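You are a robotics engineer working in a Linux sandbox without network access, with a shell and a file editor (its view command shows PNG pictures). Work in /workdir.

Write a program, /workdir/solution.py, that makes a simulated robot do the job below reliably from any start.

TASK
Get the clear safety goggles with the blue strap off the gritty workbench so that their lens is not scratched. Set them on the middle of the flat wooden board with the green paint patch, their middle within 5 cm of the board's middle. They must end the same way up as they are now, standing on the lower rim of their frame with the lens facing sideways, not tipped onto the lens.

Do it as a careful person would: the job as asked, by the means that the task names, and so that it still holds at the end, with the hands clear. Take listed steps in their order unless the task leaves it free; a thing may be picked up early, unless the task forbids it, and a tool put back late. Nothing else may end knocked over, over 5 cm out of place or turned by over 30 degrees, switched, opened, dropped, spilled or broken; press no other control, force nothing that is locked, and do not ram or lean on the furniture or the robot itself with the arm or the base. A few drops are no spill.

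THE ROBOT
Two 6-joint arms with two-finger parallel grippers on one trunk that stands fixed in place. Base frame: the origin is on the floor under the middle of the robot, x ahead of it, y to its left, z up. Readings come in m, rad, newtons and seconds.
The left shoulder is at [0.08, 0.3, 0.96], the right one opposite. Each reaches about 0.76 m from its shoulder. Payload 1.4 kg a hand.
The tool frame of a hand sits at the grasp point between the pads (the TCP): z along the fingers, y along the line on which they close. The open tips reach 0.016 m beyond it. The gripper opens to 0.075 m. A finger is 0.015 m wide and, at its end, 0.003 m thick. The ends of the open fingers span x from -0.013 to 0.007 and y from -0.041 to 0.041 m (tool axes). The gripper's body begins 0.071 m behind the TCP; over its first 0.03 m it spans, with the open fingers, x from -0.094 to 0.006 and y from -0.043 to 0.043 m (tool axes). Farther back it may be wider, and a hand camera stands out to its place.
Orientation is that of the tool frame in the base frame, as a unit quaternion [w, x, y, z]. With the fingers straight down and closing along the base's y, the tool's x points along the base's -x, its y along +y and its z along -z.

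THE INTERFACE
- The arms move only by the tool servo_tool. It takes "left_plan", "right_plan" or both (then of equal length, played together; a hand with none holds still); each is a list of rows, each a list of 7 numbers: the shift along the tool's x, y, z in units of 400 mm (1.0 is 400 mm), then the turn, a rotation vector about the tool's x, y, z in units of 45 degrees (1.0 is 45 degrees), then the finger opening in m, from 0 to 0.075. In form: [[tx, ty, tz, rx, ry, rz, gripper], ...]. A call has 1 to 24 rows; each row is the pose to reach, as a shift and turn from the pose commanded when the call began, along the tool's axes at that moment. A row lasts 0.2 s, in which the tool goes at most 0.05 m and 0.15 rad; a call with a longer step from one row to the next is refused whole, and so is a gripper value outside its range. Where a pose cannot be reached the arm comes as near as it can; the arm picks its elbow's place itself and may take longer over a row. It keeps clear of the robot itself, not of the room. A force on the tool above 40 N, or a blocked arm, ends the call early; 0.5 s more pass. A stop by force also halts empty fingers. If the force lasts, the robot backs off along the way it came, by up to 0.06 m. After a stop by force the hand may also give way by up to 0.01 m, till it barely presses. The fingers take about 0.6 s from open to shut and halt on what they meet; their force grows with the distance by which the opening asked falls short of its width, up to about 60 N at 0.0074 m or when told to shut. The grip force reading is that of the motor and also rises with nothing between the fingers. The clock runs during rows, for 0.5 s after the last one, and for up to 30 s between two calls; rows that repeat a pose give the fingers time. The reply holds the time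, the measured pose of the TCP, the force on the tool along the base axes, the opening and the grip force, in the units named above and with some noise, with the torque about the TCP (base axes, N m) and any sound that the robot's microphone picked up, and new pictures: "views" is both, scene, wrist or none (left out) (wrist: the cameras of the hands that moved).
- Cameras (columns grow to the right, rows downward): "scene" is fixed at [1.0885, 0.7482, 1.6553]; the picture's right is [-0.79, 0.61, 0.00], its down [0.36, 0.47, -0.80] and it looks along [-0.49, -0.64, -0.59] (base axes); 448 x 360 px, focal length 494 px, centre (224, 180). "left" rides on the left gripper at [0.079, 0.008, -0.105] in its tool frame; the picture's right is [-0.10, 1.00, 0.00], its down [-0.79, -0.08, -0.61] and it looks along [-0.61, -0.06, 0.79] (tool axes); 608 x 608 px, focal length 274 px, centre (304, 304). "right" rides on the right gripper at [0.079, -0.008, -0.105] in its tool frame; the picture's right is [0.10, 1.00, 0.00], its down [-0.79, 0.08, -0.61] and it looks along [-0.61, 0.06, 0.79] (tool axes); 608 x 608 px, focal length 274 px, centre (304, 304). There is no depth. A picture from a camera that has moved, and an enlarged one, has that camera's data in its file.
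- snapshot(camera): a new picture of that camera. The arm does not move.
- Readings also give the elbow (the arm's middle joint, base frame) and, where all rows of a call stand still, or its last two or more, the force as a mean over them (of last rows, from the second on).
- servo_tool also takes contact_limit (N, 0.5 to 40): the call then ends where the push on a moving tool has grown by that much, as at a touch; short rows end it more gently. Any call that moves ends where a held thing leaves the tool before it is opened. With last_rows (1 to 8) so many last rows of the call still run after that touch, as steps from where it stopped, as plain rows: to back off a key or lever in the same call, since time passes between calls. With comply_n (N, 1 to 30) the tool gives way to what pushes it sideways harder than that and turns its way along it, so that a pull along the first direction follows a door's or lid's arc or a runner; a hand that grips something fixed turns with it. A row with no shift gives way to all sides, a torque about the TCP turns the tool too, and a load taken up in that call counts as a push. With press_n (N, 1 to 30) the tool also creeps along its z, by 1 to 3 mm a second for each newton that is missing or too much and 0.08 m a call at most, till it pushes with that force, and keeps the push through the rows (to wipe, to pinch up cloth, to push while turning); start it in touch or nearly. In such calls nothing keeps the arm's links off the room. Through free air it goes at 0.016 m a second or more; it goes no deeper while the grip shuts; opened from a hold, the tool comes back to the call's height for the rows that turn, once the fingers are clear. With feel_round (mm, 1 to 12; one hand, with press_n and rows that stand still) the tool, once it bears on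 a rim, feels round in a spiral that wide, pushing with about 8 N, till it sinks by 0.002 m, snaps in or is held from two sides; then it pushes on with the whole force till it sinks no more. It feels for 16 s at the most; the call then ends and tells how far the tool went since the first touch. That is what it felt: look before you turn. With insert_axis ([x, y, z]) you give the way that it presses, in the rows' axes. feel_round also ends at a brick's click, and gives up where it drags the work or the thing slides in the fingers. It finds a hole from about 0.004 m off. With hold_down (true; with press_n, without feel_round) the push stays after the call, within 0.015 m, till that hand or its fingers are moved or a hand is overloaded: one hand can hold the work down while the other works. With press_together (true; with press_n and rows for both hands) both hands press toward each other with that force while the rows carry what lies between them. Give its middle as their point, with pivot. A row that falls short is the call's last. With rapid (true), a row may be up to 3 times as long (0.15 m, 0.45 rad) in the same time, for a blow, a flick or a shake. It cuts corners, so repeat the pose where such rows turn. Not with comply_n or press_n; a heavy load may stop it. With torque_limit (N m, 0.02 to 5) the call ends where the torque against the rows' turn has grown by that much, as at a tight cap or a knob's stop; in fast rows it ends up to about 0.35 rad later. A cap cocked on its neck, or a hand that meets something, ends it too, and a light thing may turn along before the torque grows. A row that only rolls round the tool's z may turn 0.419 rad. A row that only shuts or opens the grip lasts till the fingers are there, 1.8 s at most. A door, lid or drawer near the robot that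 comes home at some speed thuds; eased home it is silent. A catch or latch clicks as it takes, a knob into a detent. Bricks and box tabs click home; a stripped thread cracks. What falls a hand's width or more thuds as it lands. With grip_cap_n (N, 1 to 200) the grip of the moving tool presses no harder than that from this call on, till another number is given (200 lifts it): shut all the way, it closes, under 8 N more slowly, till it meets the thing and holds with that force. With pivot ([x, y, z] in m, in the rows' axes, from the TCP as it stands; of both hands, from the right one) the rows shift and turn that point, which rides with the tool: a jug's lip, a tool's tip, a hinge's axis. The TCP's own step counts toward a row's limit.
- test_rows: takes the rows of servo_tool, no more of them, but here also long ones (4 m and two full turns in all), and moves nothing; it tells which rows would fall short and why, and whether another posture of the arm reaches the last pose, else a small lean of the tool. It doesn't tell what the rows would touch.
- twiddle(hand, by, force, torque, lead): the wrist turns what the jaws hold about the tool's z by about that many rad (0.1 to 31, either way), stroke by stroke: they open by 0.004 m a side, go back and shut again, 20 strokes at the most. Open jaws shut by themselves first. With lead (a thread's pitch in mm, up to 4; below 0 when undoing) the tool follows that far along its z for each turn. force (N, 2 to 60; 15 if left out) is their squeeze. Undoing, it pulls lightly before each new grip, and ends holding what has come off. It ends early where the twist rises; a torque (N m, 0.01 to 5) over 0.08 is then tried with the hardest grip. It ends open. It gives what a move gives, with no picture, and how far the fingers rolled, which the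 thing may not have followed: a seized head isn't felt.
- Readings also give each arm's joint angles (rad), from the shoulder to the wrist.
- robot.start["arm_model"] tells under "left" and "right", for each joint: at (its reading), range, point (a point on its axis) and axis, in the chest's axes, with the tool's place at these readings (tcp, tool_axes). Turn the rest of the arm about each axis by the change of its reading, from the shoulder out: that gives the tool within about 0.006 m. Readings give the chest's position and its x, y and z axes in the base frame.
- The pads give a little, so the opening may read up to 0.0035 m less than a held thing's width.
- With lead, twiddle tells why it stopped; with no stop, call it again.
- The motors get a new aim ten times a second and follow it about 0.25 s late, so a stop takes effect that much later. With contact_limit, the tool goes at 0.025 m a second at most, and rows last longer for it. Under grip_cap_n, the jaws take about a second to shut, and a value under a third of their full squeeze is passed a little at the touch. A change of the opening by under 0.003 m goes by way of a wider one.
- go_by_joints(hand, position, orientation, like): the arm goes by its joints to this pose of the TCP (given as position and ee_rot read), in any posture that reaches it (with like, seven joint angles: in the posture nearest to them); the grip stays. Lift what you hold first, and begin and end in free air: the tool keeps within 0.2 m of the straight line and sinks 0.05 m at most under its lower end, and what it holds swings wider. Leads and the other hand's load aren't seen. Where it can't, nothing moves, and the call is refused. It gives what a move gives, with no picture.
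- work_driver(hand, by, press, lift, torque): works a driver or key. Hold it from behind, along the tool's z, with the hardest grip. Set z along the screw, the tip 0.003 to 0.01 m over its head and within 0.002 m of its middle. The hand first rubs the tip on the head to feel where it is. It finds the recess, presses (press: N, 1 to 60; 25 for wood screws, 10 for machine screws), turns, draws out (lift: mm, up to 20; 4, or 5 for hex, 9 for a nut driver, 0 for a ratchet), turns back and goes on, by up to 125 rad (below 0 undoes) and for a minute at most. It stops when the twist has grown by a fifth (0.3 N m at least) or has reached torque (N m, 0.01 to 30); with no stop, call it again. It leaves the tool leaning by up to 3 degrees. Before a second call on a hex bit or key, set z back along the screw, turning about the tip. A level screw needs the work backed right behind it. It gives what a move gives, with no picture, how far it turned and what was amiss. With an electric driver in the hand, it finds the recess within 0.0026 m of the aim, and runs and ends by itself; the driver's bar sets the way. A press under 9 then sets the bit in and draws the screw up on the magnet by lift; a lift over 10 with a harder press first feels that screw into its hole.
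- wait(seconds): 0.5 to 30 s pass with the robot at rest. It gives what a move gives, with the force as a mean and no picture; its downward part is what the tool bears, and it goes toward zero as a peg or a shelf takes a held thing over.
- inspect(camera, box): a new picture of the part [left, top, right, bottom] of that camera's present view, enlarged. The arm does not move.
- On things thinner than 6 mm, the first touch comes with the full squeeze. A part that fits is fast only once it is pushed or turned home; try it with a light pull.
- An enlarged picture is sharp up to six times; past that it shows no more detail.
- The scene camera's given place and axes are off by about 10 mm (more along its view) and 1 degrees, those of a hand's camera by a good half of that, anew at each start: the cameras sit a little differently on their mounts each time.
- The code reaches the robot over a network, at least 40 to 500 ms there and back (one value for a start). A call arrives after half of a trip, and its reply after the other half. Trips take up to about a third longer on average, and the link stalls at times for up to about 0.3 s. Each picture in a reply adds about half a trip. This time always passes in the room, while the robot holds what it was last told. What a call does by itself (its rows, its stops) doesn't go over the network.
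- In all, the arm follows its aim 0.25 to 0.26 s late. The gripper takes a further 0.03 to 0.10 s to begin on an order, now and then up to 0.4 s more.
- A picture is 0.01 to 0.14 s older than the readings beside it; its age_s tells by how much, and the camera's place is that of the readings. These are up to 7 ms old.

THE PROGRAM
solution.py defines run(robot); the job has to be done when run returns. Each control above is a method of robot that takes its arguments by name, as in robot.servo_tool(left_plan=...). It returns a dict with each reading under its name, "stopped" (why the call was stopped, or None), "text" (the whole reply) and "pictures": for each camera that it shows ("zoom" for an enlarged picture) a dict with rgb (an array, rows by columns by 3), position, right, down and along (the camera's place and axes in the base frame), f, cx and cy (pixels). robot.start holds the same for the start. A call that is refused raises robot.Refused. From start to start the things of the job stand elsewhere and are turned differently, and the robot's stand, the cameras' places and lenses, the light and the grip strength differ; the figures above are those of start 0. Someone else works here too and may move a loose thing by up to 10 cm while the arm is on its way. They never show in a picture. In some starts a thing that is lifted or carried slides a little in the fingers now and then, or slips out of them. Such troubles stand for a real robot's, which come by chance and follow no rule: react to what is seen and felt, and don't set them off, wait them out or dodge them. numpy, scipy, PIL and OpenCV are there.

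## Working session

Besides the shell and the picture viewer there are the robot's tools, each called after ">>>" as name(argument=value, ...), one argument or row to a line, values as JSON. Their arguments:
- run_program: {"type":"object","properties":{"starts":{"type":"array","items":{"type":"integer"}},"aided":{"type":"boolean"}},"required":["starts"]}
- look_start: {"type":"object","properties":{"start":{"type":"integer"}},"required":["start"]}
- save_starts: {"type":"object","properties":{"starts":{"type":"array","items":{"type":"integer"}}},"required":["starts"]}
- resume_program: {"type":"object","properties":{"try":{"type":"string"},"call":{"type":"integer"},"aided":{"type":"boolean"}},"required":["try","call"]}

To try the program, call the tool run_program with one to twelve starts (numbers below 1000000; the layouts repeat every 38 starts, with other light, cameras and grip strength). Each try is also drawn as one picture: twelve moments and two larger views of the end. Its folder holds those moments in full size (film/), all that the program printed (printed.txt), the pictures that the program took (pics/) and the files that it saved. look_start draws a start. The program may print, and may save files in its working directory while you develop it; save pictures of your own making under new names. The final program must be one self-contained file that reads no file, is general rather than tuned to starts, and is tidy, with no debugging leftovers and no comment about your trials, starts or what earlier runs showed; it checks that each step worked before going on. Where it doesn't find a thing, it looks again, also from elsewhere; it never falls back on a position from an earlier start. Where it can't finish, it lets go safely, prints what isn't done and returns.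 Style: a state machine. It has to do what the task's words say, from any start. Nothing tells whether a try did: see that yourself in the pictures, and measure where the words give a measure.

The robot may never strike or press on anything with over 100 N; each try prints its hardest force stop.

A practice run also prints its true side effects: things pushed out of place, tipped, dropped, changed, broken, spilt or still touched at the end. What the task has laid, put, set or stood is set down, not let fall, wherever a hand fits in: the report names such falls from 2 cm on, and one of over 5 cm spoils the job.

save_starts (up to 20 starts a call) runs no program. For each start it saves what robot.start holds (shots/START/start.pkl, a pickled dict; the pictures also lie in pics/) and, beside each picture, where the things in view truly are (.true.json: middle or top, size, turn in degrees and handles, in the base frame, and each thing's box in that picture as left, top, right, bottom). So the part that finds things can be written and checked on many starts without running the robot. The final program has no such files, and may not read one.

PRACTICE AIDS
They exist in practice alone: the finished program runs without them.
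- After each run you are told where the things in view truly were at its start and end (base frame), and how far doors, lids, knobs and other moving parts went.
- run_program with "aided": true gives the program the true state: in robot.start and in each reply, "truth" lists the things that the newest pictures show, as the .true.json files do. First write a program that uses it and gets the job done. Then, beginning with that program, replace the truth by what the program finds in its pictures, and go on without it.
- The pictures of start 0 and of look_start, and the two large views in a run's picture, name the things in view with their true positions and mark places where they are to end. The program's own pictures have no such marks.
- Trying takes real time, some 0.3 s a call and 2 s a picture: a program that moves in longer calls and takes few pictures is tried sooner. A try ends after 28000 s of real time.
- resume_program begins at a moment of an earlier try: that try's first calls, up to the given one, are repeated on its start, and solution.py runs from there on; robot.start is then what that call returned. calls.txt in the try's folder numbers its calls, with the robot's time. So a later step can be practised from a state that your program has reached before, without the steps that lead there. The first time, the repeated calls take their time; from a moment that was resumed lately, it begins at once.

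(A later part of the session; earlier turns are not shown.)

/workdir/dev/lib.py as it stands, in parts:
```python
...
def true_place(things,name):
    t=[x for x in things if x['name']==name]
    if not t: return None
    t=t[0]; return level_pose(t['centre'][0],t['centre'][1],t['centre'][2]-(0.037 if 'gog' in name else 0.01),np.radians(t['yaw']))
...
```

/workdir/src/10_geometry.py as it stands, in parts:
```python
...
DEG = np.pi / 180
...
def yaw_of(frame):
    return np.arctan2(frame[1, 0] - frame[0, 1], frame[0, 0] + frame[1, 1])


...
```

```bash
cd /workdir; ls; ls src dev runs; wc -l src/* dev/*.py; cat src/10_geometry.py src/20_vision.py
```

```text
dev
pics
runs
shots
solution.py
src
start0
dev:
a.png
base.py
col.py
exp_grip.py
fingers.py
fitmodel.py
fitmodel2.py
ik.py
lib.py
ls.py
model.pkl
model2.pkl
mont0.png
mont1.png
mont2.png
rec.py
t.py
t_off.py
t_scene.py
t_shape.py
z.png

runs:
002_start1
004_start1
005_start0
005_start10
005_start11
005_start14
005_start17
005_start2
005_start20
005_start21
005_start25
005_start37
006_start16
006_start17
007_start13
007_start7

src:
10_geometry.py
20_vision.py
25_mount.py
30_arm.py
   71 src/10_geometry.py
  297 src/20_vision.py
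   28 src/25_mount.py
  138 src/30_arm.py
   33 dev/base.py
   28 dev/col.py
   48 dev/exp_grip.py
   45 dev/fingers.py
   80 dev/fitmodel.py
   68 dev/fitmodel2.py
   19 dev/ik.py
   22 dev/lib.py
   12 dev/ls.py
   22 dev/rec.py
   57 dev/t.py
   20 dev/t_off.py
   14 dev/t_scene.py
   45 dev/t_shape.py
 1047 total
from dataclasses import dataclass

import cv2
import numpy as np
from scipy.interpolate import CubicSpline
from scipy.ndimage import maximum_filter, uniform_filter1d
from scipy.spatial.transform import Rotation

# ---------------------------------------------------------------------------
# Poses (4 x 4 matrices, base frame unless said otherwise)
# ---------------------------------------------------------------------------

UP = np.array([0.0, 0.0, 1.0])
DEG = np.pi / 180


def pose(position=(0, 0, 0), rotation=np.eye(3)):
    result = np.eye(4)
    result[:3, :3], result[:3, 3] = rotation, position
    return result


def turn(vector):
    return Rotation.from_rotvec(vector).as_matrix()


def turn_between(start, end):
    """Rotation vector that takes the orientation of `start` to that of `end`."""
    return Rotation.from_matrix(end[:3, :3] @ start[:3, :3].T).as_rotvec()


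def level_pose(x, y, z, yaw):
    return pose((x, y, z), turn(UP * yaw))


def nudged(frame, change):
    """`frame` shifted by change[:3] and turned about its origin by change[3:]."""
    return pose(frame[:3, 3] + change[:3], turn(change[3:]) @ frame[:3, :3])


def shifted(frame, shift):
    return pose(frame[:3, 3] + shift, frame[:3, :3])


def transform(frame, points):
    return points @ frame[:3, :3].T + frame[:3, 3]


def yaw_of(frame):
    return np.arctan2(frame[1, 0] - frame[0, 1], frame[0, 0] + frame[1, 1])


def tilt_of(frame):
    return np.arccos(np.clip(frame[2, 2], -1, 1))


def gap(one, other):
    """Distance and angle between two poses."""
    return (np.linalg.norm(one[:3, 3] - other[:3, 3]),
            np.linalg.norm(turn_between(one, other)))


def tool_pose(position, heading, lean):
    """Fingers down, then leant by `lean` toward `heading`; they close level."""
    down = np.diag([-1.0, 1.0, -1.0])
    return pose(position, turn(UP * heading) @ turn([0, -lean, 0]) @ down)


def unit(vectors):
    return vectors / (np.linalg.norm(vectors, axis=-1, keepdims=True) + 1e-12)


# ---------------------------------------------------------------------------
# Pictures
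# ---------------------------------------------------------------------------

BENCH_TOP = 0.86
SEARCH_X, SEARCH_Y, CELL = (0.12, 0.92), (-0.64, 0.64), 0.004


def ramp(values, low, high):
    return np.clip((values - low) / (high - low), 0, 1)


def white_balanced(rgb):
    """The picture with its near-grey pixels made grey on average."""
    image = rgb.astype(np.float32)
    pixels = image[::3, ::3].reshape(-1, 3)
    pixels = pixels[(pixels.min(1) > 60) & (pixels.max(1) < 245)]
    cast = np.ones(3, np.float32)
    for tolerance in (0.3, 0.15, 0.1):
        plain = pixels / cast
        grey = pixels[np.ptp(plain, axis=1) < tolerance * plain.max(1)]
        if len(grey) > 100:
            cast = np.median(grey / grey.mean(1, keepdims=True), axis=0)
    return np.minimum(image / cast, 255 / cast.max())


def sample(image, pixels):
    """Interpolated values at a (rows, columns, 2) array of pixels; 0 outside."""
    at = np.clip(pixels - 0.5, -10, 2000).astype(np.float32)
    return cv2.remap(image, at[..., 0], at[..., 1], cv2.INTER_LINEAR)


class Picture:
    """A picture sorted into colours, with its camera.

    `mount` is the pose of what carries the camera (the tool, or the camera
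    itself) and `slack` how far off that pose may be: three shifts, three turns.
    """

    def __init__(self, shot, mount, slack, offset=np.zeros(3)):
        axes = Rotation.from_matrix(np.c_[shot["right"], shot["down"], shot["along"]])
        camera = pose(shot["position"] + mount[:3, :3] @ offset, axes.as_matrix())
        self.mount, self.slack = mount, np.asarray(slack)
        self.on_mount = np.linalg.inv(mount) @ camera
        self.f, self.centre = shot["f"], np.array([shot["cx"], shot["cy"]])
        self.size = np.array(shot["rgb"].shape[1::-1])
        self.image = cv2.GaussianBlur(white_balanced(shot["rgb"]), (0, 0), 0.7)
        red, green, blue = cv2.split(self.image)
        total = red + green + blue + 15
        self.blue = ramp((blue - np.maximum(red, green)) / (blue + red + 12), 0.12, 0.26)
        self.paint = ramp((green - red) / total, -0.005, 0.02) * ramp((green - blue) / total, -0.01, 0.005)
        self.wood = (ramp((red - blue) / total, 0.03, 0.07)
                     * ramp((2.5 * (green - blue) - (red - green)) / total, -0.03, 0.01))
        self.dark = ramp(-total, -220, -160) * (1 - self.blue) * (1 - self.wood)

    def camera(self, mount=None):
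        return (self.mount if mount is None else mount) @ self.on_mount

    def project(self, points, mount=None):
        """Pixels and depths of points; those behind the camera land far outside."""
        seen = transform(np.linalg.inv(self.camera(mount)), points)
        depth = np.maximum(seen[..., 2], 1e-3)
        pixels = self.centre + self.f * seen[..., :2] / depth[..., None]
        return np.where(depth[..., None] > 0.01, np.clip(pixels, -5000, 5000), -5000), depth

    def shows(self, pixels, border=0):
        return ((pixels > border) & (pixels < self.size - border)).all(-1)

    def from_above(self, image, height):
        """`image` mapped on to the search grid at that height."""
        x, y = np.meshgrid(np.arange(*SEARCH_X, CELL), np.arange(*SEARCH_Y, CELL), indexing="ij")
        return sample(image, self.project(np.dstack([x, y, np.full_like(x, height)]))[0])

    def painted(self, outlines):
        """Mask of convex outlines given in pixels."""
        mask = np.zeros(self.size[::-1], np.uint8)
        for outline in outlines:
            if outline.min() > -5000:
                corners = cv2.convexHull(np.round((outline - 0.5) * 16).astype(np.int32))
                cv2.fillConvexPoly(mask, corners, 1, shift=4)
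        return mask > 0


# ---------------------------------------------------------------------------
# The two things
# ---------------------------------------------------------------------------

class Goggles:
    """The goggles, recognised by their stiff blue strap.

    The origin lies under their middle on what they stand on; the lens faces -y.
    Places on the strap go by their angle from its back, about that origin.
    """

    name = "goggles"
    END = 1.66
    RADII = [0.0748, 0.0765, 0.0803, 0.0833, 0.0847, 0.0817, 0.0766]
    BAND = 0.0205
    yaws = np.arange(0, 360, 6) * DEG

    def __init__(self):
        knots = np.linspace(-self.END, self.END, 2 * len(self.RADII) - 1)
        self.radius = CubicSpline(knots, self.RADII[:0:-1] + self.RADII)
        self.line = self.strap(np.linspace(-self.END, self.END, 61))
        plan = [(0, -0.08), (0.04, -0.073), (0.068, -0.055), (0.08, -0.03), (0.08, -0.006)]
        self.frame = np.array([(side * x, y, z) for x, y in plan for side in (-1, 1) for z in (0.0, 0.076)])

    def strap(self, angle):
        """The middle of the band at these angles."""
        x, y = self.radius(angle) * np.sin(angle), self.radius(angle) * np.cos(angle)
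        back = y / 0.08
        return np.stack([x, y + 0.003, 0.0363 - 0.0286 * back + 0.0125 * back * (1 - back)], -1)

    def colour(self, picture):
        return picture.blue

    def probes(self, picture):
        """Pairs of a picture and weighted points that tell a match in the search."""
        band = self.line[::2]
        clear = np.r_[band[::3] * [0.6, 0.6, 1], band[::3] * [1.35, 1.35, 1]]
        thick = cv2.dilate(picture.blue, np.ones((3, 3), np.uint8))
        return [(thick, band, 1 / len(band)), (picture.blue, clear, -0.8 / len(clear))]

    def edges(self, eye):
        """Points on the outline, the outline's direction there, and points inside."""
        along = unit(np.gradient(self.line, axis=0))
        half = UP * self.BAND / 2
        tips = [(self.line[i] + s * half, UP, self.line[j] + s * half)
                for i, j in ((0, 2), (-1, -3)) for s in np.linspace(-0.7, 0.7, 6)]
        tip, tip_along, tip_inside = map(np.array, zip(*tips))
        return (np.r_[self.line + half, self.line - half, tip], np.r_[along, along, tip_along],
                np.r_[self.line, self.line, tip_inside])

    def match(self, picture, place, mount):
        """How well the blue in the picture and the strap at this place agree, up to 1."""
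        half = UP * self.BAND / 2
        (top, depth), (foot, _) = (picture.project(transform(place, self.line + h), mount) for h in (half, -half))
        band = picture.painted(np.stack([top[:-1], top[1:], foot[1:], foot[:-1]], 1))
        behind_frame = picture.painted([picture.project(transform(place, self.frame), mount)[0]])
        blue = picture.blue > 0.5
        margin = int(np.clip(0.002 * picture.f / np.median(depth), 1, 8))
        kernel = np.ones((2 * margin + 1,) * 2, np.uint8)
        near_band, near_blue = (cv2.dilate(m.astype(np.uint8), kernel) > 0 for m in (band, blue))
        labels = cv2.connectedComponents(near_blue.astype(np.uint8))[1]
        touched = blue & np.isin(labels, labels[band & blue])
        agreed = (touched & near_band).sum()
        surplus = (touched & ~near_band).sum()
        lacking = (band & ~near_blue & ~behind_frame & (picture.dark < 0.5)).sum()
        share_seen = (band & blue).sum() / (band.sum() + 1)
        return agreed / (agreed + surplus + lacking + 20) * min(1, share_seen / 0.3)


class Board:
    """The painted board; the origin lies under its middle, its length along y."""

    name = "board"
    HALF = np.array([0.055, 0.12, 0.0])
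    THICK = 0.02
    yaws = np.arange(0, 180, 5) * DEG

    def __init__(self):
        def grid(xs, ys):
            return np.array([(x, y, self.THICK) for x in xs for y in ys])

        self.face = grid(np.linspace(-0.048, 0.048, 4), np.linspace(-0.112, 0.112, 9))
        self.patch = grid(np.linspace(-0.02, 0.02, 5), np.linspace(-0.03, 0.03, 7))
        self.around = np.r_[grid((-0.075, 0.075), np.linspace(-0.11, 0.11, 8)),
                            grid(np.linspace(-0.045, 0.045, 5), (-0.14, 0.14))]

    def colour(self, picture):
        return np.maximum(picture.wood, picture.paint)

    def probes(self, picture):
        return [(self.colour(picture), self.face, 1 / len(self.face)),
                (picture.wood, self.around, -0.7 / len(self.around)),
                (picture.paint, self.patch, 0.5 / len(self.patch))]

    def edges(self, eye):
        """The outline seen from `eye`: the foot of the near sides, the top of the far ones."""
        points, along, inside = [], [], []
        for out in np.array([(1, 0, 0), (-1, 0, 0), (0, 1, 0), (0, -1, 0)], float):
            way = np.cross(UP, out)
            half = abs(way) @ self.HALF - 0.007
            near = (eye - out * self.HALF) @ out > 0
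            for step in np.linspace(-half, half, 24):
                top = out * self.HALF + way * step + UP * self.THICK
                points.append(top - UP * (self.THICK - 0.001 if near else 0.001))
                along.append(way)
                inside.append(top - out * 0.02)
        return np.array(points), np.array(along), np.array(inside)

    def match(self, picture, place, mount):
        """How well the picture agrees with the board at this place, up to 1."""
        def share(image, points):
            pixels = picture.project(transform(place, points), mount)[0]
            open_view = picture.shows(pixels) * (1 - sample(picture.dark, pixels[None])[0])
            return (sample(image, pixels[None])[0] * open_view).sum() / max(open_view.sum(), 0.5 * len(points))

        beside = self.around * [1, 1, 0]
        clear = 1 - min(share(picture.wood, self.around), share(picture.wood, beside))
        painted = min(1, share(picture.paint, self.patch) / 0.12)
        return share(self.colour(picture), self.face) * min(1, clear / 0.7) * (0.4 + 0.6 * painted)


GOGGLES, BOARD = Goggles(), Board()


# ---------------------------------------------------------------------------
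# Finding things in pictures
# ---------------------------------------------------------------------------

@dataclass
class Sighting:
    place: np.ndarray       # the thing's pose
    mount: np.ndarray       # the pose of the camera's mount that goes with it
    match: float

    @property
    def relative(self):
        return np.linalg.inv(self.mount) @ self.place


def guesses(thing, picture, height, count):
    """The level poses at this height that suit the picture best, on a coarse grid."""
    pad = 40
    layers = []
    for image, points, weight in thing.probes(picture):
        levels = np.round(points[:, 2] / 0.005) * 0.005
        for level in np.unique(levels):
            layer = np.pad(picture.from_above(image, height + level) * weight, pad)
            layers.append((layer.astype(np.float32), points[levels == level]))
    rows, columns = np.array(layers[0][0].shape) - 2 * pad
    score = np.zeros((len(thing.yaws), rows, columns), np.float32)
    for plane, yaw in zip(score, thing.yaws):
        for layer, points in layers:
            for i, j in np.round((points @ turn(UP * yaw).T)[:, :2] / CELL).astype(int) + pad:
                plane += layer[i:i + rows, j:j + columns]
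    peaks = np.argwhere((score >= maximum_filter(score, (5, 7, 7), mode="wrap")) & (score > 0.2))
    found = []
    for k, i, j in peaks[np.argsort(-score[tuple(peaks.T)])][:20 * count]:
        place = level_pose(SEARCH_X[0] + i * CELL, SEARCH_Y[0] + j * CELL, height, thing.yaws[k])
        if all(np.any(np.array(gap(place, other)) > (0.02, 10 * DEG)) for other in found):
            found.append(place)
    return found[:count]


def seek_edges(picture, colour, pixels, normals, reach, width):
    """How far along each normal the colour ends, and whether it clearly does."""
    steps = np.arange(-reach - 5, reach + 5.1, 0.5)
    line = pixels[:, None] + normals[:, None] * steps[None, :, None]
    inside = uniform_filter1d(sample(colour, line), 5, axis=1)
    drop = np.roll(inside, 4, axis=1) - np.roll(inside, -4, axis=1)
    rough = np.argmax(np.where(abs(steps) <= reach, drop * (1 - 0.4 * abs(steps) / reach), -1), axis=1)
    rows = np.arange(len(pixels))
    change = np.linalg.norm(np.gradient(sample(picture.image, line), axis=1), axis=2)
    weight = change ** 4 * (abs(steps[None] - steps[rough, None]) <= 2) + 1e-9 * (steps == steps[rough, None])
    found = (weight * steps).sum(1) / weight.sum(1)
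    beyond = line[rows, np.minimum(rough + 8, len(steps) - 1)]
    hidden = sample(picture.dark, beyond[None])[0] > 0.5
    return found, (drop[rows, rough] > 0.45) & picture.shows(beyond, 3) & (width > 1) & ~hidden


def fit(thing, picture, guess, slack, mount=None, reach=0.016):
    """Fits the thing's outline, moving both it and the camera within their slack."""
    mount = picture.mount if mount is None else mount
    colour = thing.colour(picture)
    prior = 1 / np.r_[slack, picture.slack] ** 2
    change = np.zeros(12)
    for stage in range(12):
        place, carrier = nudged(guess, change[:6]), nudged(mount, change[6:])
        camera = picture.camera(carrier)
        local, along, inner = thing.edges(transform(np.linalg.inv(place), camera[:3, 3]))
        points = transform(place, local)
        pixels, depth = picture.project(points, carrier)
        way = unit(picture.project(transform(place, local + 0.001 * along), carrier)[0] - pixels)
        normals = np.c_[-way[:, 1], way[:, 0]]
        width = ((pixels - picture.project(transform(place, inner), carrier)[0]) * normals).sum(1)
        normals *= np.sign(width)[:, None]
        scale = picture.f / np.maximum(depth, 0.08)
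        span = max(0.003, reach * 0.75 ** stage)
        error, clear = seek_edges(picture, colour, pixels, normals,
                                  np.clip(round(span * np.median(scale)), 3, 60), abs(width))
        rays = (pixels - picture.centre) / picture.f
        slope = np.c_[normals, -(normals * rays).sum(1)] @ camera[:3, :3].T * (picture.f / depth)[:, None]
        jacobian = np.c_[slope, np.cross(points - place[:3, 3], slope),
                         -slope, -np.cross(points - carrier[:3, 3], slope)]
        step = np.zeros(12)
        for _ in range(3):
            misfit = (error - jacobian @ step) / (0.3 * span * scale + 0.3)
            weight = clear / (1 + misfit ** 2) ** 2 / (0.5 * span * scale + 0.5) ** 2
            step = np.linalg.solve(jacobian.T @ (jacobian * weight[:, None]) + np.diag(prior),
                                   jacobian.T @ (weight * error) - prior * change)
        change += step
    place, carrier = nudged(guess, change[:6]), nudged(mount, change[6:])
    return Sighting(place, carrier, thing.match(picture, place, carrier))
```

```bash
cd /workdir; cat src/25_mount.py src/30_arm.py; cat dev/lib.py dev/rec.py dev/exp_grip.py
```

```text
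FINGER_OUTLINE = np.array([(-0.032, 0, -0.0237), (-0.0093, 0, 0.0089), (-0.0012, 0, 0.0153), (0.0066, 0, 0.0148),
                           (0.006, 0.0028, 0.0166), (0.004, 0.0064, -0.0061), (0.002, 0.0178, -0.0311)])


def camera_offset(picture, opening):
    """Where a hand camera truly sits, from the outline of its dark fingers.

    Returns the shift from its given place in tool axes and the outline's contrast.
    """
    sides = np.diff(FINGER_OUTLINE, axis=0)
    steps = (np.arange(8)[:, None, None] + 0.5) / 8
    points = (FINGER_OUTLINE[:-1] + steps * sides).reshape(-1, 3) + [0, opening / 2, 0]
    along = np.tile(sides, (8, 1))
    points, along = np.r_[points, points * [1, -1, 1]], np.r_[along, along * [-1, 1, -1]]
    way = unit(picture.project(points + 0.01 * along, pose())[0] - picture.project(points, pose())[0])
    normals = np.c_[way[:, 1], -way[:, 0]]
    brightness = np.log(picture.image.max(2) + 10)
    best = np.zeros(3)
    for step, count, width in ((0.0015, 12, 3.0), (0.0004, 6, 1.2)):
        grid = np.arange(-count, count + 1) * step
        offsets = best + np.stack(np.meshgrid(grid, grid, grid), -1).reshape(-1, 3)
        pixels = picture.project(points - offsets[:, None], pose())[0]
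        contrast = np.clip(sample(brightness, pixels + width * normals)
                           - sample(brightness, pixels - width * normals), -0.3, 0.6).mean(1)
        best = offsets[np.argmax(contrast)]
    return best, contrast.max()


# ---------------------------------------------------------------------------
# The arms
# ---------------------------------------------------------------------------

BASES = {"left": np.array([0.06, 0.3, 0.96]), "right": np.array([0.06, -0.3, 0.96])}
UPPER_ARM, FOREARM, WRIST_LINK = 0.264, 0.2522, 0.074
WRIST = np.array([-0.044, 0.0, -0.1665])
WIDE_OPEN = 0.075


def wrapped(angle):
    return (angle + np.pi) % (2 * np.pi) - np.pi


def posture(hand, tools):
    """Base turn, shoulder, elbow bend, wrist pitch, wrist swing and roll for tool poses."""
    x, y, z = (tools[..., :3, k] for k in range(3))
    wrist = tools[..., :3, 3] + tools[..., :3, :3] @ WRIST - BASES[hand]
    outward = unit(wrist * [1, 1, 0])
    pitch = np.pi - np.arctan2((z * outward).sum(-1), -z[..., 2])
    swing = np.arcsin(np.clip((z * np.cross(UP, outward)).sum(-1), -1, 1))
    normal = np.sin(pitch)[..., None] * UP - np.cos(pitch)[..., None] * outward
    roll = np.arctan2((normal * y).sum(-1), -(normal * x).sum(-1))
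    out = (wrist * outward).sum(-1) - 0.02 - WRIST_LINK * np.sin(pitch)
    high = wrist[..., 2] - WRIST_LINK * np.cos(pitch)
    bend = np.arccos(np.clip((out ** 2 + high ** 2 - UPPER_ARM ** 2 - FOREARM ** 2) / (2 * UPPER_ARM * FOREARM), -1, 1))
    shoulder = np.arctan2(out, high) - np.arctan2(FOREARM * np.sin(bend), UPPER_ARM + FOREARM * np.cos(bend))
    return (np.arctan2(outward[..., 1], outward[..., 0]), shoulder, bend,
            pitch - shoulder - bend - 0.24, swing, roll)


def leeway(hand, tools):
    """How far (rad) the tightest joint stays from its end at these tool poses."""
    base, shoulder, bend, pitch, swing, roll = posture(hand, tools)
    return np.min([1.7 - abs(base), shoulder + 0.9, 0.6 * (bend - 0.3), 2.6 - bend,
                   1.536 - abs(pitch), 1.2 - abs(swing), 2.06 - abs(roll)], axis=0)


def spin_between(hand, start, end):
    """The turn about the vertical from one tool pose to another that the wrist can make."""
    def unwound(tool):
        base = posture(hand, tool)[0]
        return base + wrapped(np.arctan2(-tool[0, 1], tool[1, 1]) - base)

    return unwound(end) - unwound(start)


def path(hand, start, end, count, about=np.zeros(3)):
    """Tool poses from `start` to `end`; the point `about` (tool axes) goes straight."""
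    spin = spin_between(hand, start, end)
    rest = Rotation.from_matrix((turn(UP * spin) @ start[:3, :3]).T @ end[:3, :3]).as_rotvec()
    share = np.arange(1, count + 1)[:, None] / count
    poses = np.tile(np.eye(4), (count, 1, 1))
    poses[:, :3, :3] = turn(share * UP * spin) @ start[:3, :3] @ turn(share * rest)
    poses[:, :3, 3] = ((1 - share) * transform(start, about) + share * transform(end, about)
                       - poses[:, :3, :3] @ about)
    return poses


class Stopped(Exception):
    """A move ended early."""


class Arm:
    """One arm: its readings, what it was told, and how far its true pose is off."""

    def __init__(self, robot, hand):
        self.robot, self.hand = robot, hand
        self.note(robot.start)
        self.aim = self.read
        self.grip = WIDE_OPEN
        self.error = np.zeros(6)
        self.error_known = False
        self.camera_offset, self.finger_contrast = np.zeros(3), 0.0

    def note(self, reply):
        w, x, y, z = reply[self.hand + "_ee_rot"]
        self.read = pose(reply[self.hand + "_position"], Rotation.from_quat([x, y, z, w]).as_matrix())
        self.opening = reply[self.hand + "_opening"]

    @property
    def tool(self):
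        """The best guess at the tool's true pose."""
        return nudged(self.read, self.error)

    def play(self, aims, **options):
        """Goes through these commanded poses and raises Stopped where a call ends early."""
        for first in range(0, len(aims), 24):
            part = aims[first:first + 24]
            steps = np.linalg.inv(self.aim) @ part
            rows = np.c_[steps[:, :3, 3] / 0.4, Rotation.from_matrix(steps[:, :3, :3]).as_rotvec() / (45 * DEG),
                         np.full(len(part), self.grip)]
            reply = self.robot.servo_tool(**{self.hand + "_plan": rows.tolist()}, **options)
            self.note(reply)
            distance, angle = gap(part[-1], self.read)
            self.aim = self.read if reply["stopped"] or distance > 0.03 or angle > 8 * DEG else part[-1]
            if reply["stopped"]:
                raise Stopped(reply["stopped"])

    def go(self, target, speed=0.035, about=np.zeros(3), keep_lag=False):
        """Moves the tool to `target`; with keep_lag the soft joints' present lag is allowed for."""
        end = nudged(target, -self.error)
        if keep_lag:
            end = nudged(end, np.r_[self.aim[:3, 3] - self.read[:3, 3], turn_between(self.read, self.aim)])
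        probe = [self.aim, *path(self.hand, self.aim, end, 8, about)]
        distance, angle = 8 * np.max([gap(a, b) for a, b in zip(probe, probe[1:])], axis=0)
        count = int(max(distance / speed, angle / (3.5 * speed))) + 1
        self.play(np.r_[path(self.hand, self.aim, end, count, about), [end]])

    def settle(self, target, tolerance=0.002, tries=2):
        """Works off what the soft joints left of the way to `target`."""
        for _ in range(tries):
            distance, angle = gap(self.tool, target)
            if distance > tolerance or angle > 1.5 * DEG:
                self.go(target, speed=0.01, keep_lag=True)

    def set_grip(self, opening, **options):
        self.grip = opening
        self.play(np.array([self.aim] * 3), **options)

    def look(self):
        """A new picture of the hand's camera, which is placed by the fingers seen in it."""
        shot = self.robot.snapshot(camera=self.hand)["pictures"][self.hand]
        if self.finger_contrast < 0.45 and self.opening > 0.03:
            offset, contrast = camera_offset(Picture(shot, self.read, np.ones(6)), self.opening)
            if contrast > max(self.finger_contrast, 0.25):
                self.camera_offset, self.finger_contrast = offset, contrast
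        picture = Picture(shot, self.read, [0.004] * 3 + [(1.5 if self.error_known else 4) * DEG] * 3,
                          self.camera_offset)
        picture.mount = self.tool
        return picture

    def learn(self, sighting):
        """Takes over the tool's pose from a fit in a picture of this hand."""
        shift = np.clip(sighting.mount[:3, 3] - self.read[:3, 3], -0.012, 0.012)
        self.error, self.error_known = np.r_[shift, turn_between(self.read, sighting.mount)], True

import pickle, glob, os, json, time
for _f in sorted(glob.glob('/workdir/src/[0-9]*.py')): exec(compile(open(_f).read(),_f,'exec'))
np.set_printoptions(suppress=True,linewidth=200)
def tool_of(rep,h):
    q=rep[h+'_ee_rot']; return pose(rep[h+'_position'],Rotation.from_quat([*q[1:],q[0]]).as_matrix())
def true_place(things,name):
    t=[x for x in things if x['name']==name]
    if not t: return None
    t=t[0]; return level_pose(t['centre'][0],t['centre'][1],t['centre'][2]-(0.037 if 'gog' in name else 0.01),np.radians(t['yaw']))
def draw(thing,pic,s,im=None,col=(0,0,255)):
    im=np.clip(pic.image,0,255).astype(np.uint8)[...,::-1].copy() if im is None else im
    e=thing.edges(transform(np.linalg.inv(s.place),pic.camera(s.mount)[:3,3]))[0]
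    for u in pic.project(transform(s.place,e),s.mount)[0]: cv2.circle(im,(int(u[0]),int(u[1])),1,col,-1)
    return im
def sheet(ims,n,size,path='/workdir/dev/a.png'):
    ims=[cv2.resize(i,size,interpolation=cv2.INTER_AREA) for i in ims]
    while len(ims)%n: ims.append(np.zeros_like(ims[0]))
    cv2.imwrite(path,np.vstack([np.hstack(ims[k:k+n]) for k in range(0,len(ims),n)]))
def scene_pic(shot): return Picture(shot,pose(shot['position']),[0.008]*3+[0.7*DEG]*3)
FLAT=np.array([0.02,0.02,0.001,0.5*DEG,0.5*DEG,10*DEG])
def err(a,b,mod=360):
    return np.round((a[:3,3]-b[:3,3])*1000,0), round((np.degrees(yaw_of(a)-yaw_of(b))+mod/2)%mod-mod/2,1)

import pickle
class Rec:
    """development only: records every call"""
    def __init__(s,robot): s.r=robot; s.start=robot.start; s.Refused=robot.Refused; s.log=[('start',{},robot.start)]; s.truth={}; s.note(robot.start)
    def note(s,rep):
        for t in rep.get('truth') or []: s.truth[t['name']]=t
    def __getattr__(s,n):
        def call(**kw):
            rep=getattr(s.r,n)(**kw); s.log.append((n,kw,rep)); s.note(rep); return rep
        return call
    def place(s,name='safety goggles'):
        t=s.truth[name]; return level_pose(t['centre'][0],t['centre'][1],t['centre'][2]-(0.037 if 'gog' in name else 0.01),np.radians(t['yaw']))
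    def save(s): pickle.dump(s.log,open('log.pkl','wb'))
OUT=[]
def say(*a):
    OUT.append(' '.join(str(x) for x in a)); open('out.txt','w').write('\n'.join(OUT)+'\n')
np.set_printoptions(suppress=True,linewidth=200)
def diff(a,b):
    "b in a's axes"
    d=np.linalg.inv(a)@b
    return str(np.round(d[:3,3]*1000).astype(int))+str(np.round(Rotation.from_matrix(d[:3,:3]).as_rotvec()/DEG,1))

FLAT=np.array([0.01,0.01,0.001,0.5*DEG,0.5*DEG,5*DEG])
def grip_pose(a,way,lean):
    p=GOGGLES.strap(np.array(a)); t=(GOGGLES.strap(np.array(a+0.01))-p)*way
    low=0.016*np.cos(lean)+0.007*np.sin(lean)
    p[2]=max(p[2],low+0.004)
    return tool_pose(p,np.arctan2(t[1],t[0]),lean)
def see(arm,guess,slack=FLAT,learn=True):
    pic=arm.look(); s=fit(GOGGLES,pic,guess,slack,reach=0.025)
    if s.match<0.7 and learn:
        s=max([s]+[fit(GOGGLES,pic,g,FLAT) for g in guesses(GOGGLES,pic,BENCH_TOP,3)],key=lambda f:f.match)
    if learn: arm.learn(s)
    return s
def run(robot):
    robot=Rec(robot); arm=Arm(robot,'right')
    arm.go(shifted(arm.tool,UP*0.11))
    home=robot.place(); home[0,3]-=0.01
    try:
      for deg in (78,68,58,48,38,26,13,0,-13,-26,-38,-48,-58,-68,-78):
        a=deg*DEG; g=robot.place(); best=None
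        for way in (1,-1):
            toward=way*np.sign(a)>0
            for lean in np.array([0,10,20,30,40])*DEG:
                if abs(deg)>45 and ((toward and lean<25*DEG) or (not toward and lean>15*DEG)): continue
                G=grip_pose(a,way,lean); m=min(leeway('right',g@G),leeway('right',shifted(g@G,UP*(0.97-(g@G)[2,3]))))
                sc=min(m,0.15)-0.05*lean
                if best is None or sc>best[0]: best=(sc,G,toward,lean)
        sc,G,toward,lean=best
        if sc<0: say(deg,'unreachable'); continue
        arm.grip=0.045
        T=g@G; arm.go(shifted(T,UP*(0.975-T[2,3])))
        s=see(arm,g); robot_g=robot.place()
        if gap(robot_g,g)[0]>0.01: s=see(arm,robot_g)
        arm.go(shifted(s.place@G,UP*0.03),speed=0.02,keep_lag=True)
        s=see(arm,s.place); T=s.place@G
        arm.go(T,speed=0.01,keep_lag=True); arm.settle(T)
        s=see(arm,s.place); before=robot.place(); e0=diff(G,np.linalg.inv(s.relative))
        arm.set_grip(0.0); op=arm.opening
        s2=see(arm,s.place,[0.01]*3+[6*DEG]*3,False); after=robot.place()
        arm.go(shifted(arm.tool,UP*0.035),speed=0.012,keep_lag=True)
        s3=see(arm,arm.tool@s2.relative,[0.006]*3+[5*DEG]*3,False)
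        say(deg,'toward' if toward else 'away',round(lean/DEG),'at',e0,round(s.match,2),'| open',op,'moved',diff(before,after),'| shut',diff(G,np.linalg.inv(s2.relative)),round(s2.match,2),'| lifted',diff(G,np.linalg.inv(s3.relative)),round(s3.match,2),arm.opening,'tilt',robot.truth['safety goggles']['tilt'])
        T=home@np.linalg.inv(s3.relative)
        arm.go(shifted(T,UP*0.02),speed=0.012); arm.go(T,speed=0.008); arm.settle(T)
        arm.set_grip(0.035); arm.go(shifted(arm.tool,UP*0.085),speed=0.02)
        robot.snapshot(camera='scene')
    finally:
        robot.save()
```

View /workdir/start0/pics/000_scene.png

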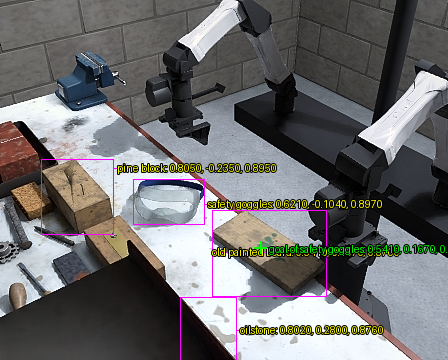

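```bash
cd /workdir; cat > dev/ls2.py <<'E'
exec(open('/workdir/dev/lib.py').read())
for n in range(38):
    f=glob.glob(f'/workdir/shots/{n}/pics/*scene*.true.json')
    if not f: continue
    th=json.load(open(f[0]))
    if isinstance(th,dict): th=th.get('things',th)
    g=true_place(th,'safety goggles'); b=true_place(th,'old painted board')
    print(n, None if g is None else (np.round(g[:2,3],2),round(yaw_of(g)/DEG)), None if b is None else (np.round(b[:2,3],2),round(yaw_of(b)/DEG)))
print(json.dumps(th)[:3000])
E
python3 dev/ls2.py; ls runs/007_start7 runs/007_start7/film | head -40
```

```text
0 (array([ 0.62, -0.1 ]), 134) (array([0.54, 0.17]), 6)
1 (array([ 0.44, -0.26]), -3) (array([0.39, 0.08]), -86)
2 (array([ 0.48, -0.05]), -36) (array([0.45, 0.28]), -4)
4 (array([ 0.47, -0.09]), -46) (array([0.45, 0.18]), 135)
6 (array([ 0.53, -0.26]), -49) (array([0.45, 0.23]), 10)
7 (array([ 0.43, -0.22]), 87) (array([0.46, 0.06]), -23)
8 (array([ 0.47, -0.22]), 155) (array([0.44, 0.25]), 101)
9 (array([ 0.41, -0.24]), 29) (array([0.38, 0.06]), 29)
10 (array([ 0.55, -0.3 ]), -89) (array([0.57, 0.21]), 165)
11 (array([ 0.51, -0.08]), -159) (array([0.51, 0.22]), 11)
12 (array([ 0.43, -0.26]), -141) (array([0.47, 0.03]), -180)
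13 (array([ 0.45, -0.19]), 1) (array([0.49, 0.11]), 171)
14 (array([ 0.53, -0.19]), 33) (array([0.53, 0.17]), 14)
15 (array([ 0.42, -0.14]), 14) (array([0.38, 0.13]), 136)
16 (array([ 0.42, -0.14]), 58) (array([0.5 , 0.13]), 174)
17 (array([ 0.48, -0.19]), 10) (array([0.48, 0.06]), 3)
19 (array([ 0.43, -0.18]), -97) (array([0.37, 0.15]), 23)
20 (array([ 0.49, -0.12]), -83) (array([0.52, 0.13]), -4)
21 (array([ 0.49, -0.19]), 155) (array([0.49, 0.29]), 79)
22 (array([ 0.51, -0.19]), -27) (array([0.51, 0.1 ]), 114)
23 (array([ 0.46, -0.22]), 151) (array([0.43, 0.22]), -41)
24 (array([ 0.4 , -0.12]), 86) (array([0.38, 0.12]), 15)
25 (array([ 0.52, -0.09]), -70) (array([0.48, 0.15]), 82)
26 (array([0.48, 0.01]), -25) (array([0.51, 0.22]), 95)
27 (array([ 0.38, -0.28]), 121) (array([0.47, 0.14]), 176)
28 (array([ 0.46, -0.19]), -62) (array([0.44, 0.18]), -114)
29 (array([ 0.41, -0.06]), -84) (array([0.48, 0.19]), -14)
30 (array([ 0.38, -0.16]), -172) (array([0.42, 0.24]), -47)
31 (array([ 0.38, -0.19]), -169) (array([0.4 , 0.21]), -153)
32 (array([ 0.44, -0.23]), -77) (array([0.45, 0.27]), 93)
33 (array([ 0.42, -0.23]), 42) (array([0.38, 0.1 ]), -150)
35 (array([ 0.48, -0.11]), 175) (array([0.5 , 0.25]), -165)
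36 (array([ 0.35, -0.08]), -93) (array([0.43, 0.16]), -39)
37 (array([ 0.48, -0.1 ]), -174) (array([0.55, 0.23]), -13)
[{"name": "safety goggles", "centre": [0.476, -0.102, 0.897], "size": [0.164, 0.159, 0.076], "yaw": -174.0, "tilt": 1, "foot_top_z": [0.859, 0.936], "box": [90, 181, 177, 265]}, {"name": "old painted board", "centre": [0.545, 0.233, 0.87], "size": [0.11, 0.24, 0.02], "yaw": -13.0, "tilt": 0, "foot_top_z": [0.86, 0.88], "box": [238, 238, 391, 349]}, {"name": "pine block", "centre": [0.705, -0.285, 0.895], "size": [0.2, 0.09, 0.07], "yaw": -90.0, "tilt": 0, "foot_top_z": [0.86, 0.93], "box": [0, 297, 58, 360]}, {"name": "oilstone", "centre": [0.702, 0.23, 0.876], "size": [0.222, 0.072, 0.032], "yaw": -90.0, "tilt": 0, "foot_top_z": [0.86, 0.892], "box": [237, 350, 296, 360]}, {"name": "right screw", "centre": [0.705, -0.085, 0.909], "moves": "turns", "axis": [0.0, 0.0, -1.0], "pivot": [0.705, -0.085, 0.907], "now": 0.0, "shut_open": [-1080.0, 0.0], "box": [98, 342, 107, 352]}, {"name": "paring chisel", "centre": [0.785, 0.21, 0.87], "size": [0.255, 0.028, 0.028], "yaw": 84.0, "tilt": 4, "foot_top_z": [0.847, 0.892]}, {"name": "beech block with a brass plate", "centre": [0.705, -0.045, 0.883], "size": [0.2, 0.09, 0.047], "yaw": -90.0, "tilt": 0, "foot_top_z": [0.86, 0.907], "box": [60, 314, 199, 360]}, {"name": "wedge carton", "centre": [0.771, 0.443, 0.918], "size": [0.149, 0.214, 0.115], "yaw": -111.0, "tilt": 0, "foot_top_z": [0.86, 0.975]}, {"name": "left screw thread", "centre": [0.705, -0.005, 0.91], "moves": "slides", "axis": [0.0, 0.0, -1.0], "now": -0.0075, "shut_open": [-0.008, 0.0]}, {"name": "left screw", "centre": [0.705, -0.005, 0.917], "moves": "turns", "axis": [0.0, 0.0, -1.0], "pivot": [0.705, -0.005, 0.915], "now": -1080.0, "shut_open": [-1080.0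, 0.0], "box": [149, 349, 158, 359]}]
runs/007_start7:
calls.txt
film
film.png
log.pkl
out.txt
pics
printed.txt
solution.py

runs/007_start7/film:
00_0s.png
01_18s.png
02_31s.png
03_44s.png
04_57s.png
05_74s.png
06_82s.png
07_95s.png
08_114s.png
09_129s.png
10_151s.png
11_165s.png
```

```bash
cd /workdir; cat runs/007_start7/out.txt; cat > dev/ls3.py <<'E'
exec(open('/workdir/dev/lib.py').read())
for n in range(38):
    fs=glob.glob(f'/workdir/shots/{n}/pics/*.true.json')
    if not fs: continue
    T={}
    for f in fs:
        for t in json.load(open(f)): T[t['name']]=t
    print(n,' | '.join(f"{k[:5]} {t['centre'][0]:.2f} {t['centre'][1]:.2f} {t.get('yaw',0):.0f}" for k,t in sorted(T.items()) if 'size' in t and k[:4] in('safe','old ','pine','beec','oils','wedg')))
E
python3 dev/ls3.py
```

```text
78 toward 30 at [ 0 -1 -2][-0.8 -0.4 -0.8] 1.0 | open 0.0037 moved [  2 -10   1][0. 0. 8.] | shut [ 0  0 -1][2.4 0.3 6.3] 1.0 | lifted [-1 -1  0][2.9 0.6 7. ] 1.0 0.0037 tilt 2
68 toward 30 at [-1 -2  1][-0.4  0.1 -0.5] 1.0 | open 0.0057 moved [ 2 -6  2][0. 0. 5.] | shut [ 1 -2  1][-1.8 -0.9  1.9] 1.0 | lifted [ 2 -1  0][-1.3 -0.2  2.6] 1.0 0.0057 tilt 3
58 toward 30 at [-2 -2 -1][ 0.4  0.2 -0. ] 1.0 | open 0.0049 moved [  7 -11   0][0. 0. 8.] | shut [ 1 -1  0][-0.3 -0.3  2.8] 1.0 | lifted [-17  -3  -9][-2.   0.5  6.3] 0.99 0.0041 tilt 2
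48 toward 30 at [ 3 -1  0][-0.2  0.4  0.1] 1.0 | open 0.0044 moved [1 0 0][0. 0. 1.] | shut [ 3 -1  0][-0.4  0.5  0.8] 1.0 | lifted [ 3 -1  0][-0.4  0.5  0.7] 1.0 0.0044 tilt 2
38 toward 0 at [-2 -1  1][-0.1  0.   0. ] 1.0 | open 0.0054 moved [ 13 -11   4][ 0.  0. 11.] | shut [ 6 -1  1][-2.1 -4.7  6.1] 1.0 | lifted [ 3 -1  1][-2.2 -4.6  7.4] 1.0 0.0054 tilt 4
26 toward 0 at [ 0 -2 -1][ 0.5 -0.3 -0.7] 0.99 | open 0.0056 moved [ 8 -3  2][0. 0. 7.] | shut [ 3 -3 -2][-2.1 -2.8  4.3] 0.98 | lifted [ 3 -3 -4][-3.9 -3.2  3.6] 0.99 0.0056 tilt 3
13 toward 0 at [ 2  0 -2][ 0.2 -0.6 -0.3] 0.98 | open 0.0039 moved [9 0 1][0. 0. 7.] | shut [ 5 -3  3][ 1.5 -2.6  2.2] 0.93 | lifted [ 5 -2 -2][-2.  -2.2  2.3] 0.95 0.0039 tilt 2
0 away 0 at [ 1 -2 -2][ 0.6 -0.8 -0.5] 0.97 | open 0.0038 moved [7 2 2][0. 0. 6.] | shut [ 2 -3  2][ 0.8 -0.9  3.7] 0.96 | lifted [ 2 -1 -1][-1.  -0.2  4.1] 0.98 0.0038 tilt 2
-13 away 0 at [1 0 2][ 0.1 -0.9 -1.4] 1.0 | open 0.0046 moved [-1  0  2][0. 0. 0.] | shut [-1 -1  3][-0.4 -1.3 -0.1] 0.99 | lifted [ -2  -5 -17][-3.  -4.8  1. ] 0.94 0.0001 tilt 0Traceback (most recent call last):
  File "/workdir/dev/ls3.py", line 7, in <module>
    for t in json.load(open(f)): T[t['name']]=t
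                                   ~^^^^^^^^
TypeError: string indices must be integers, not 'str'
```

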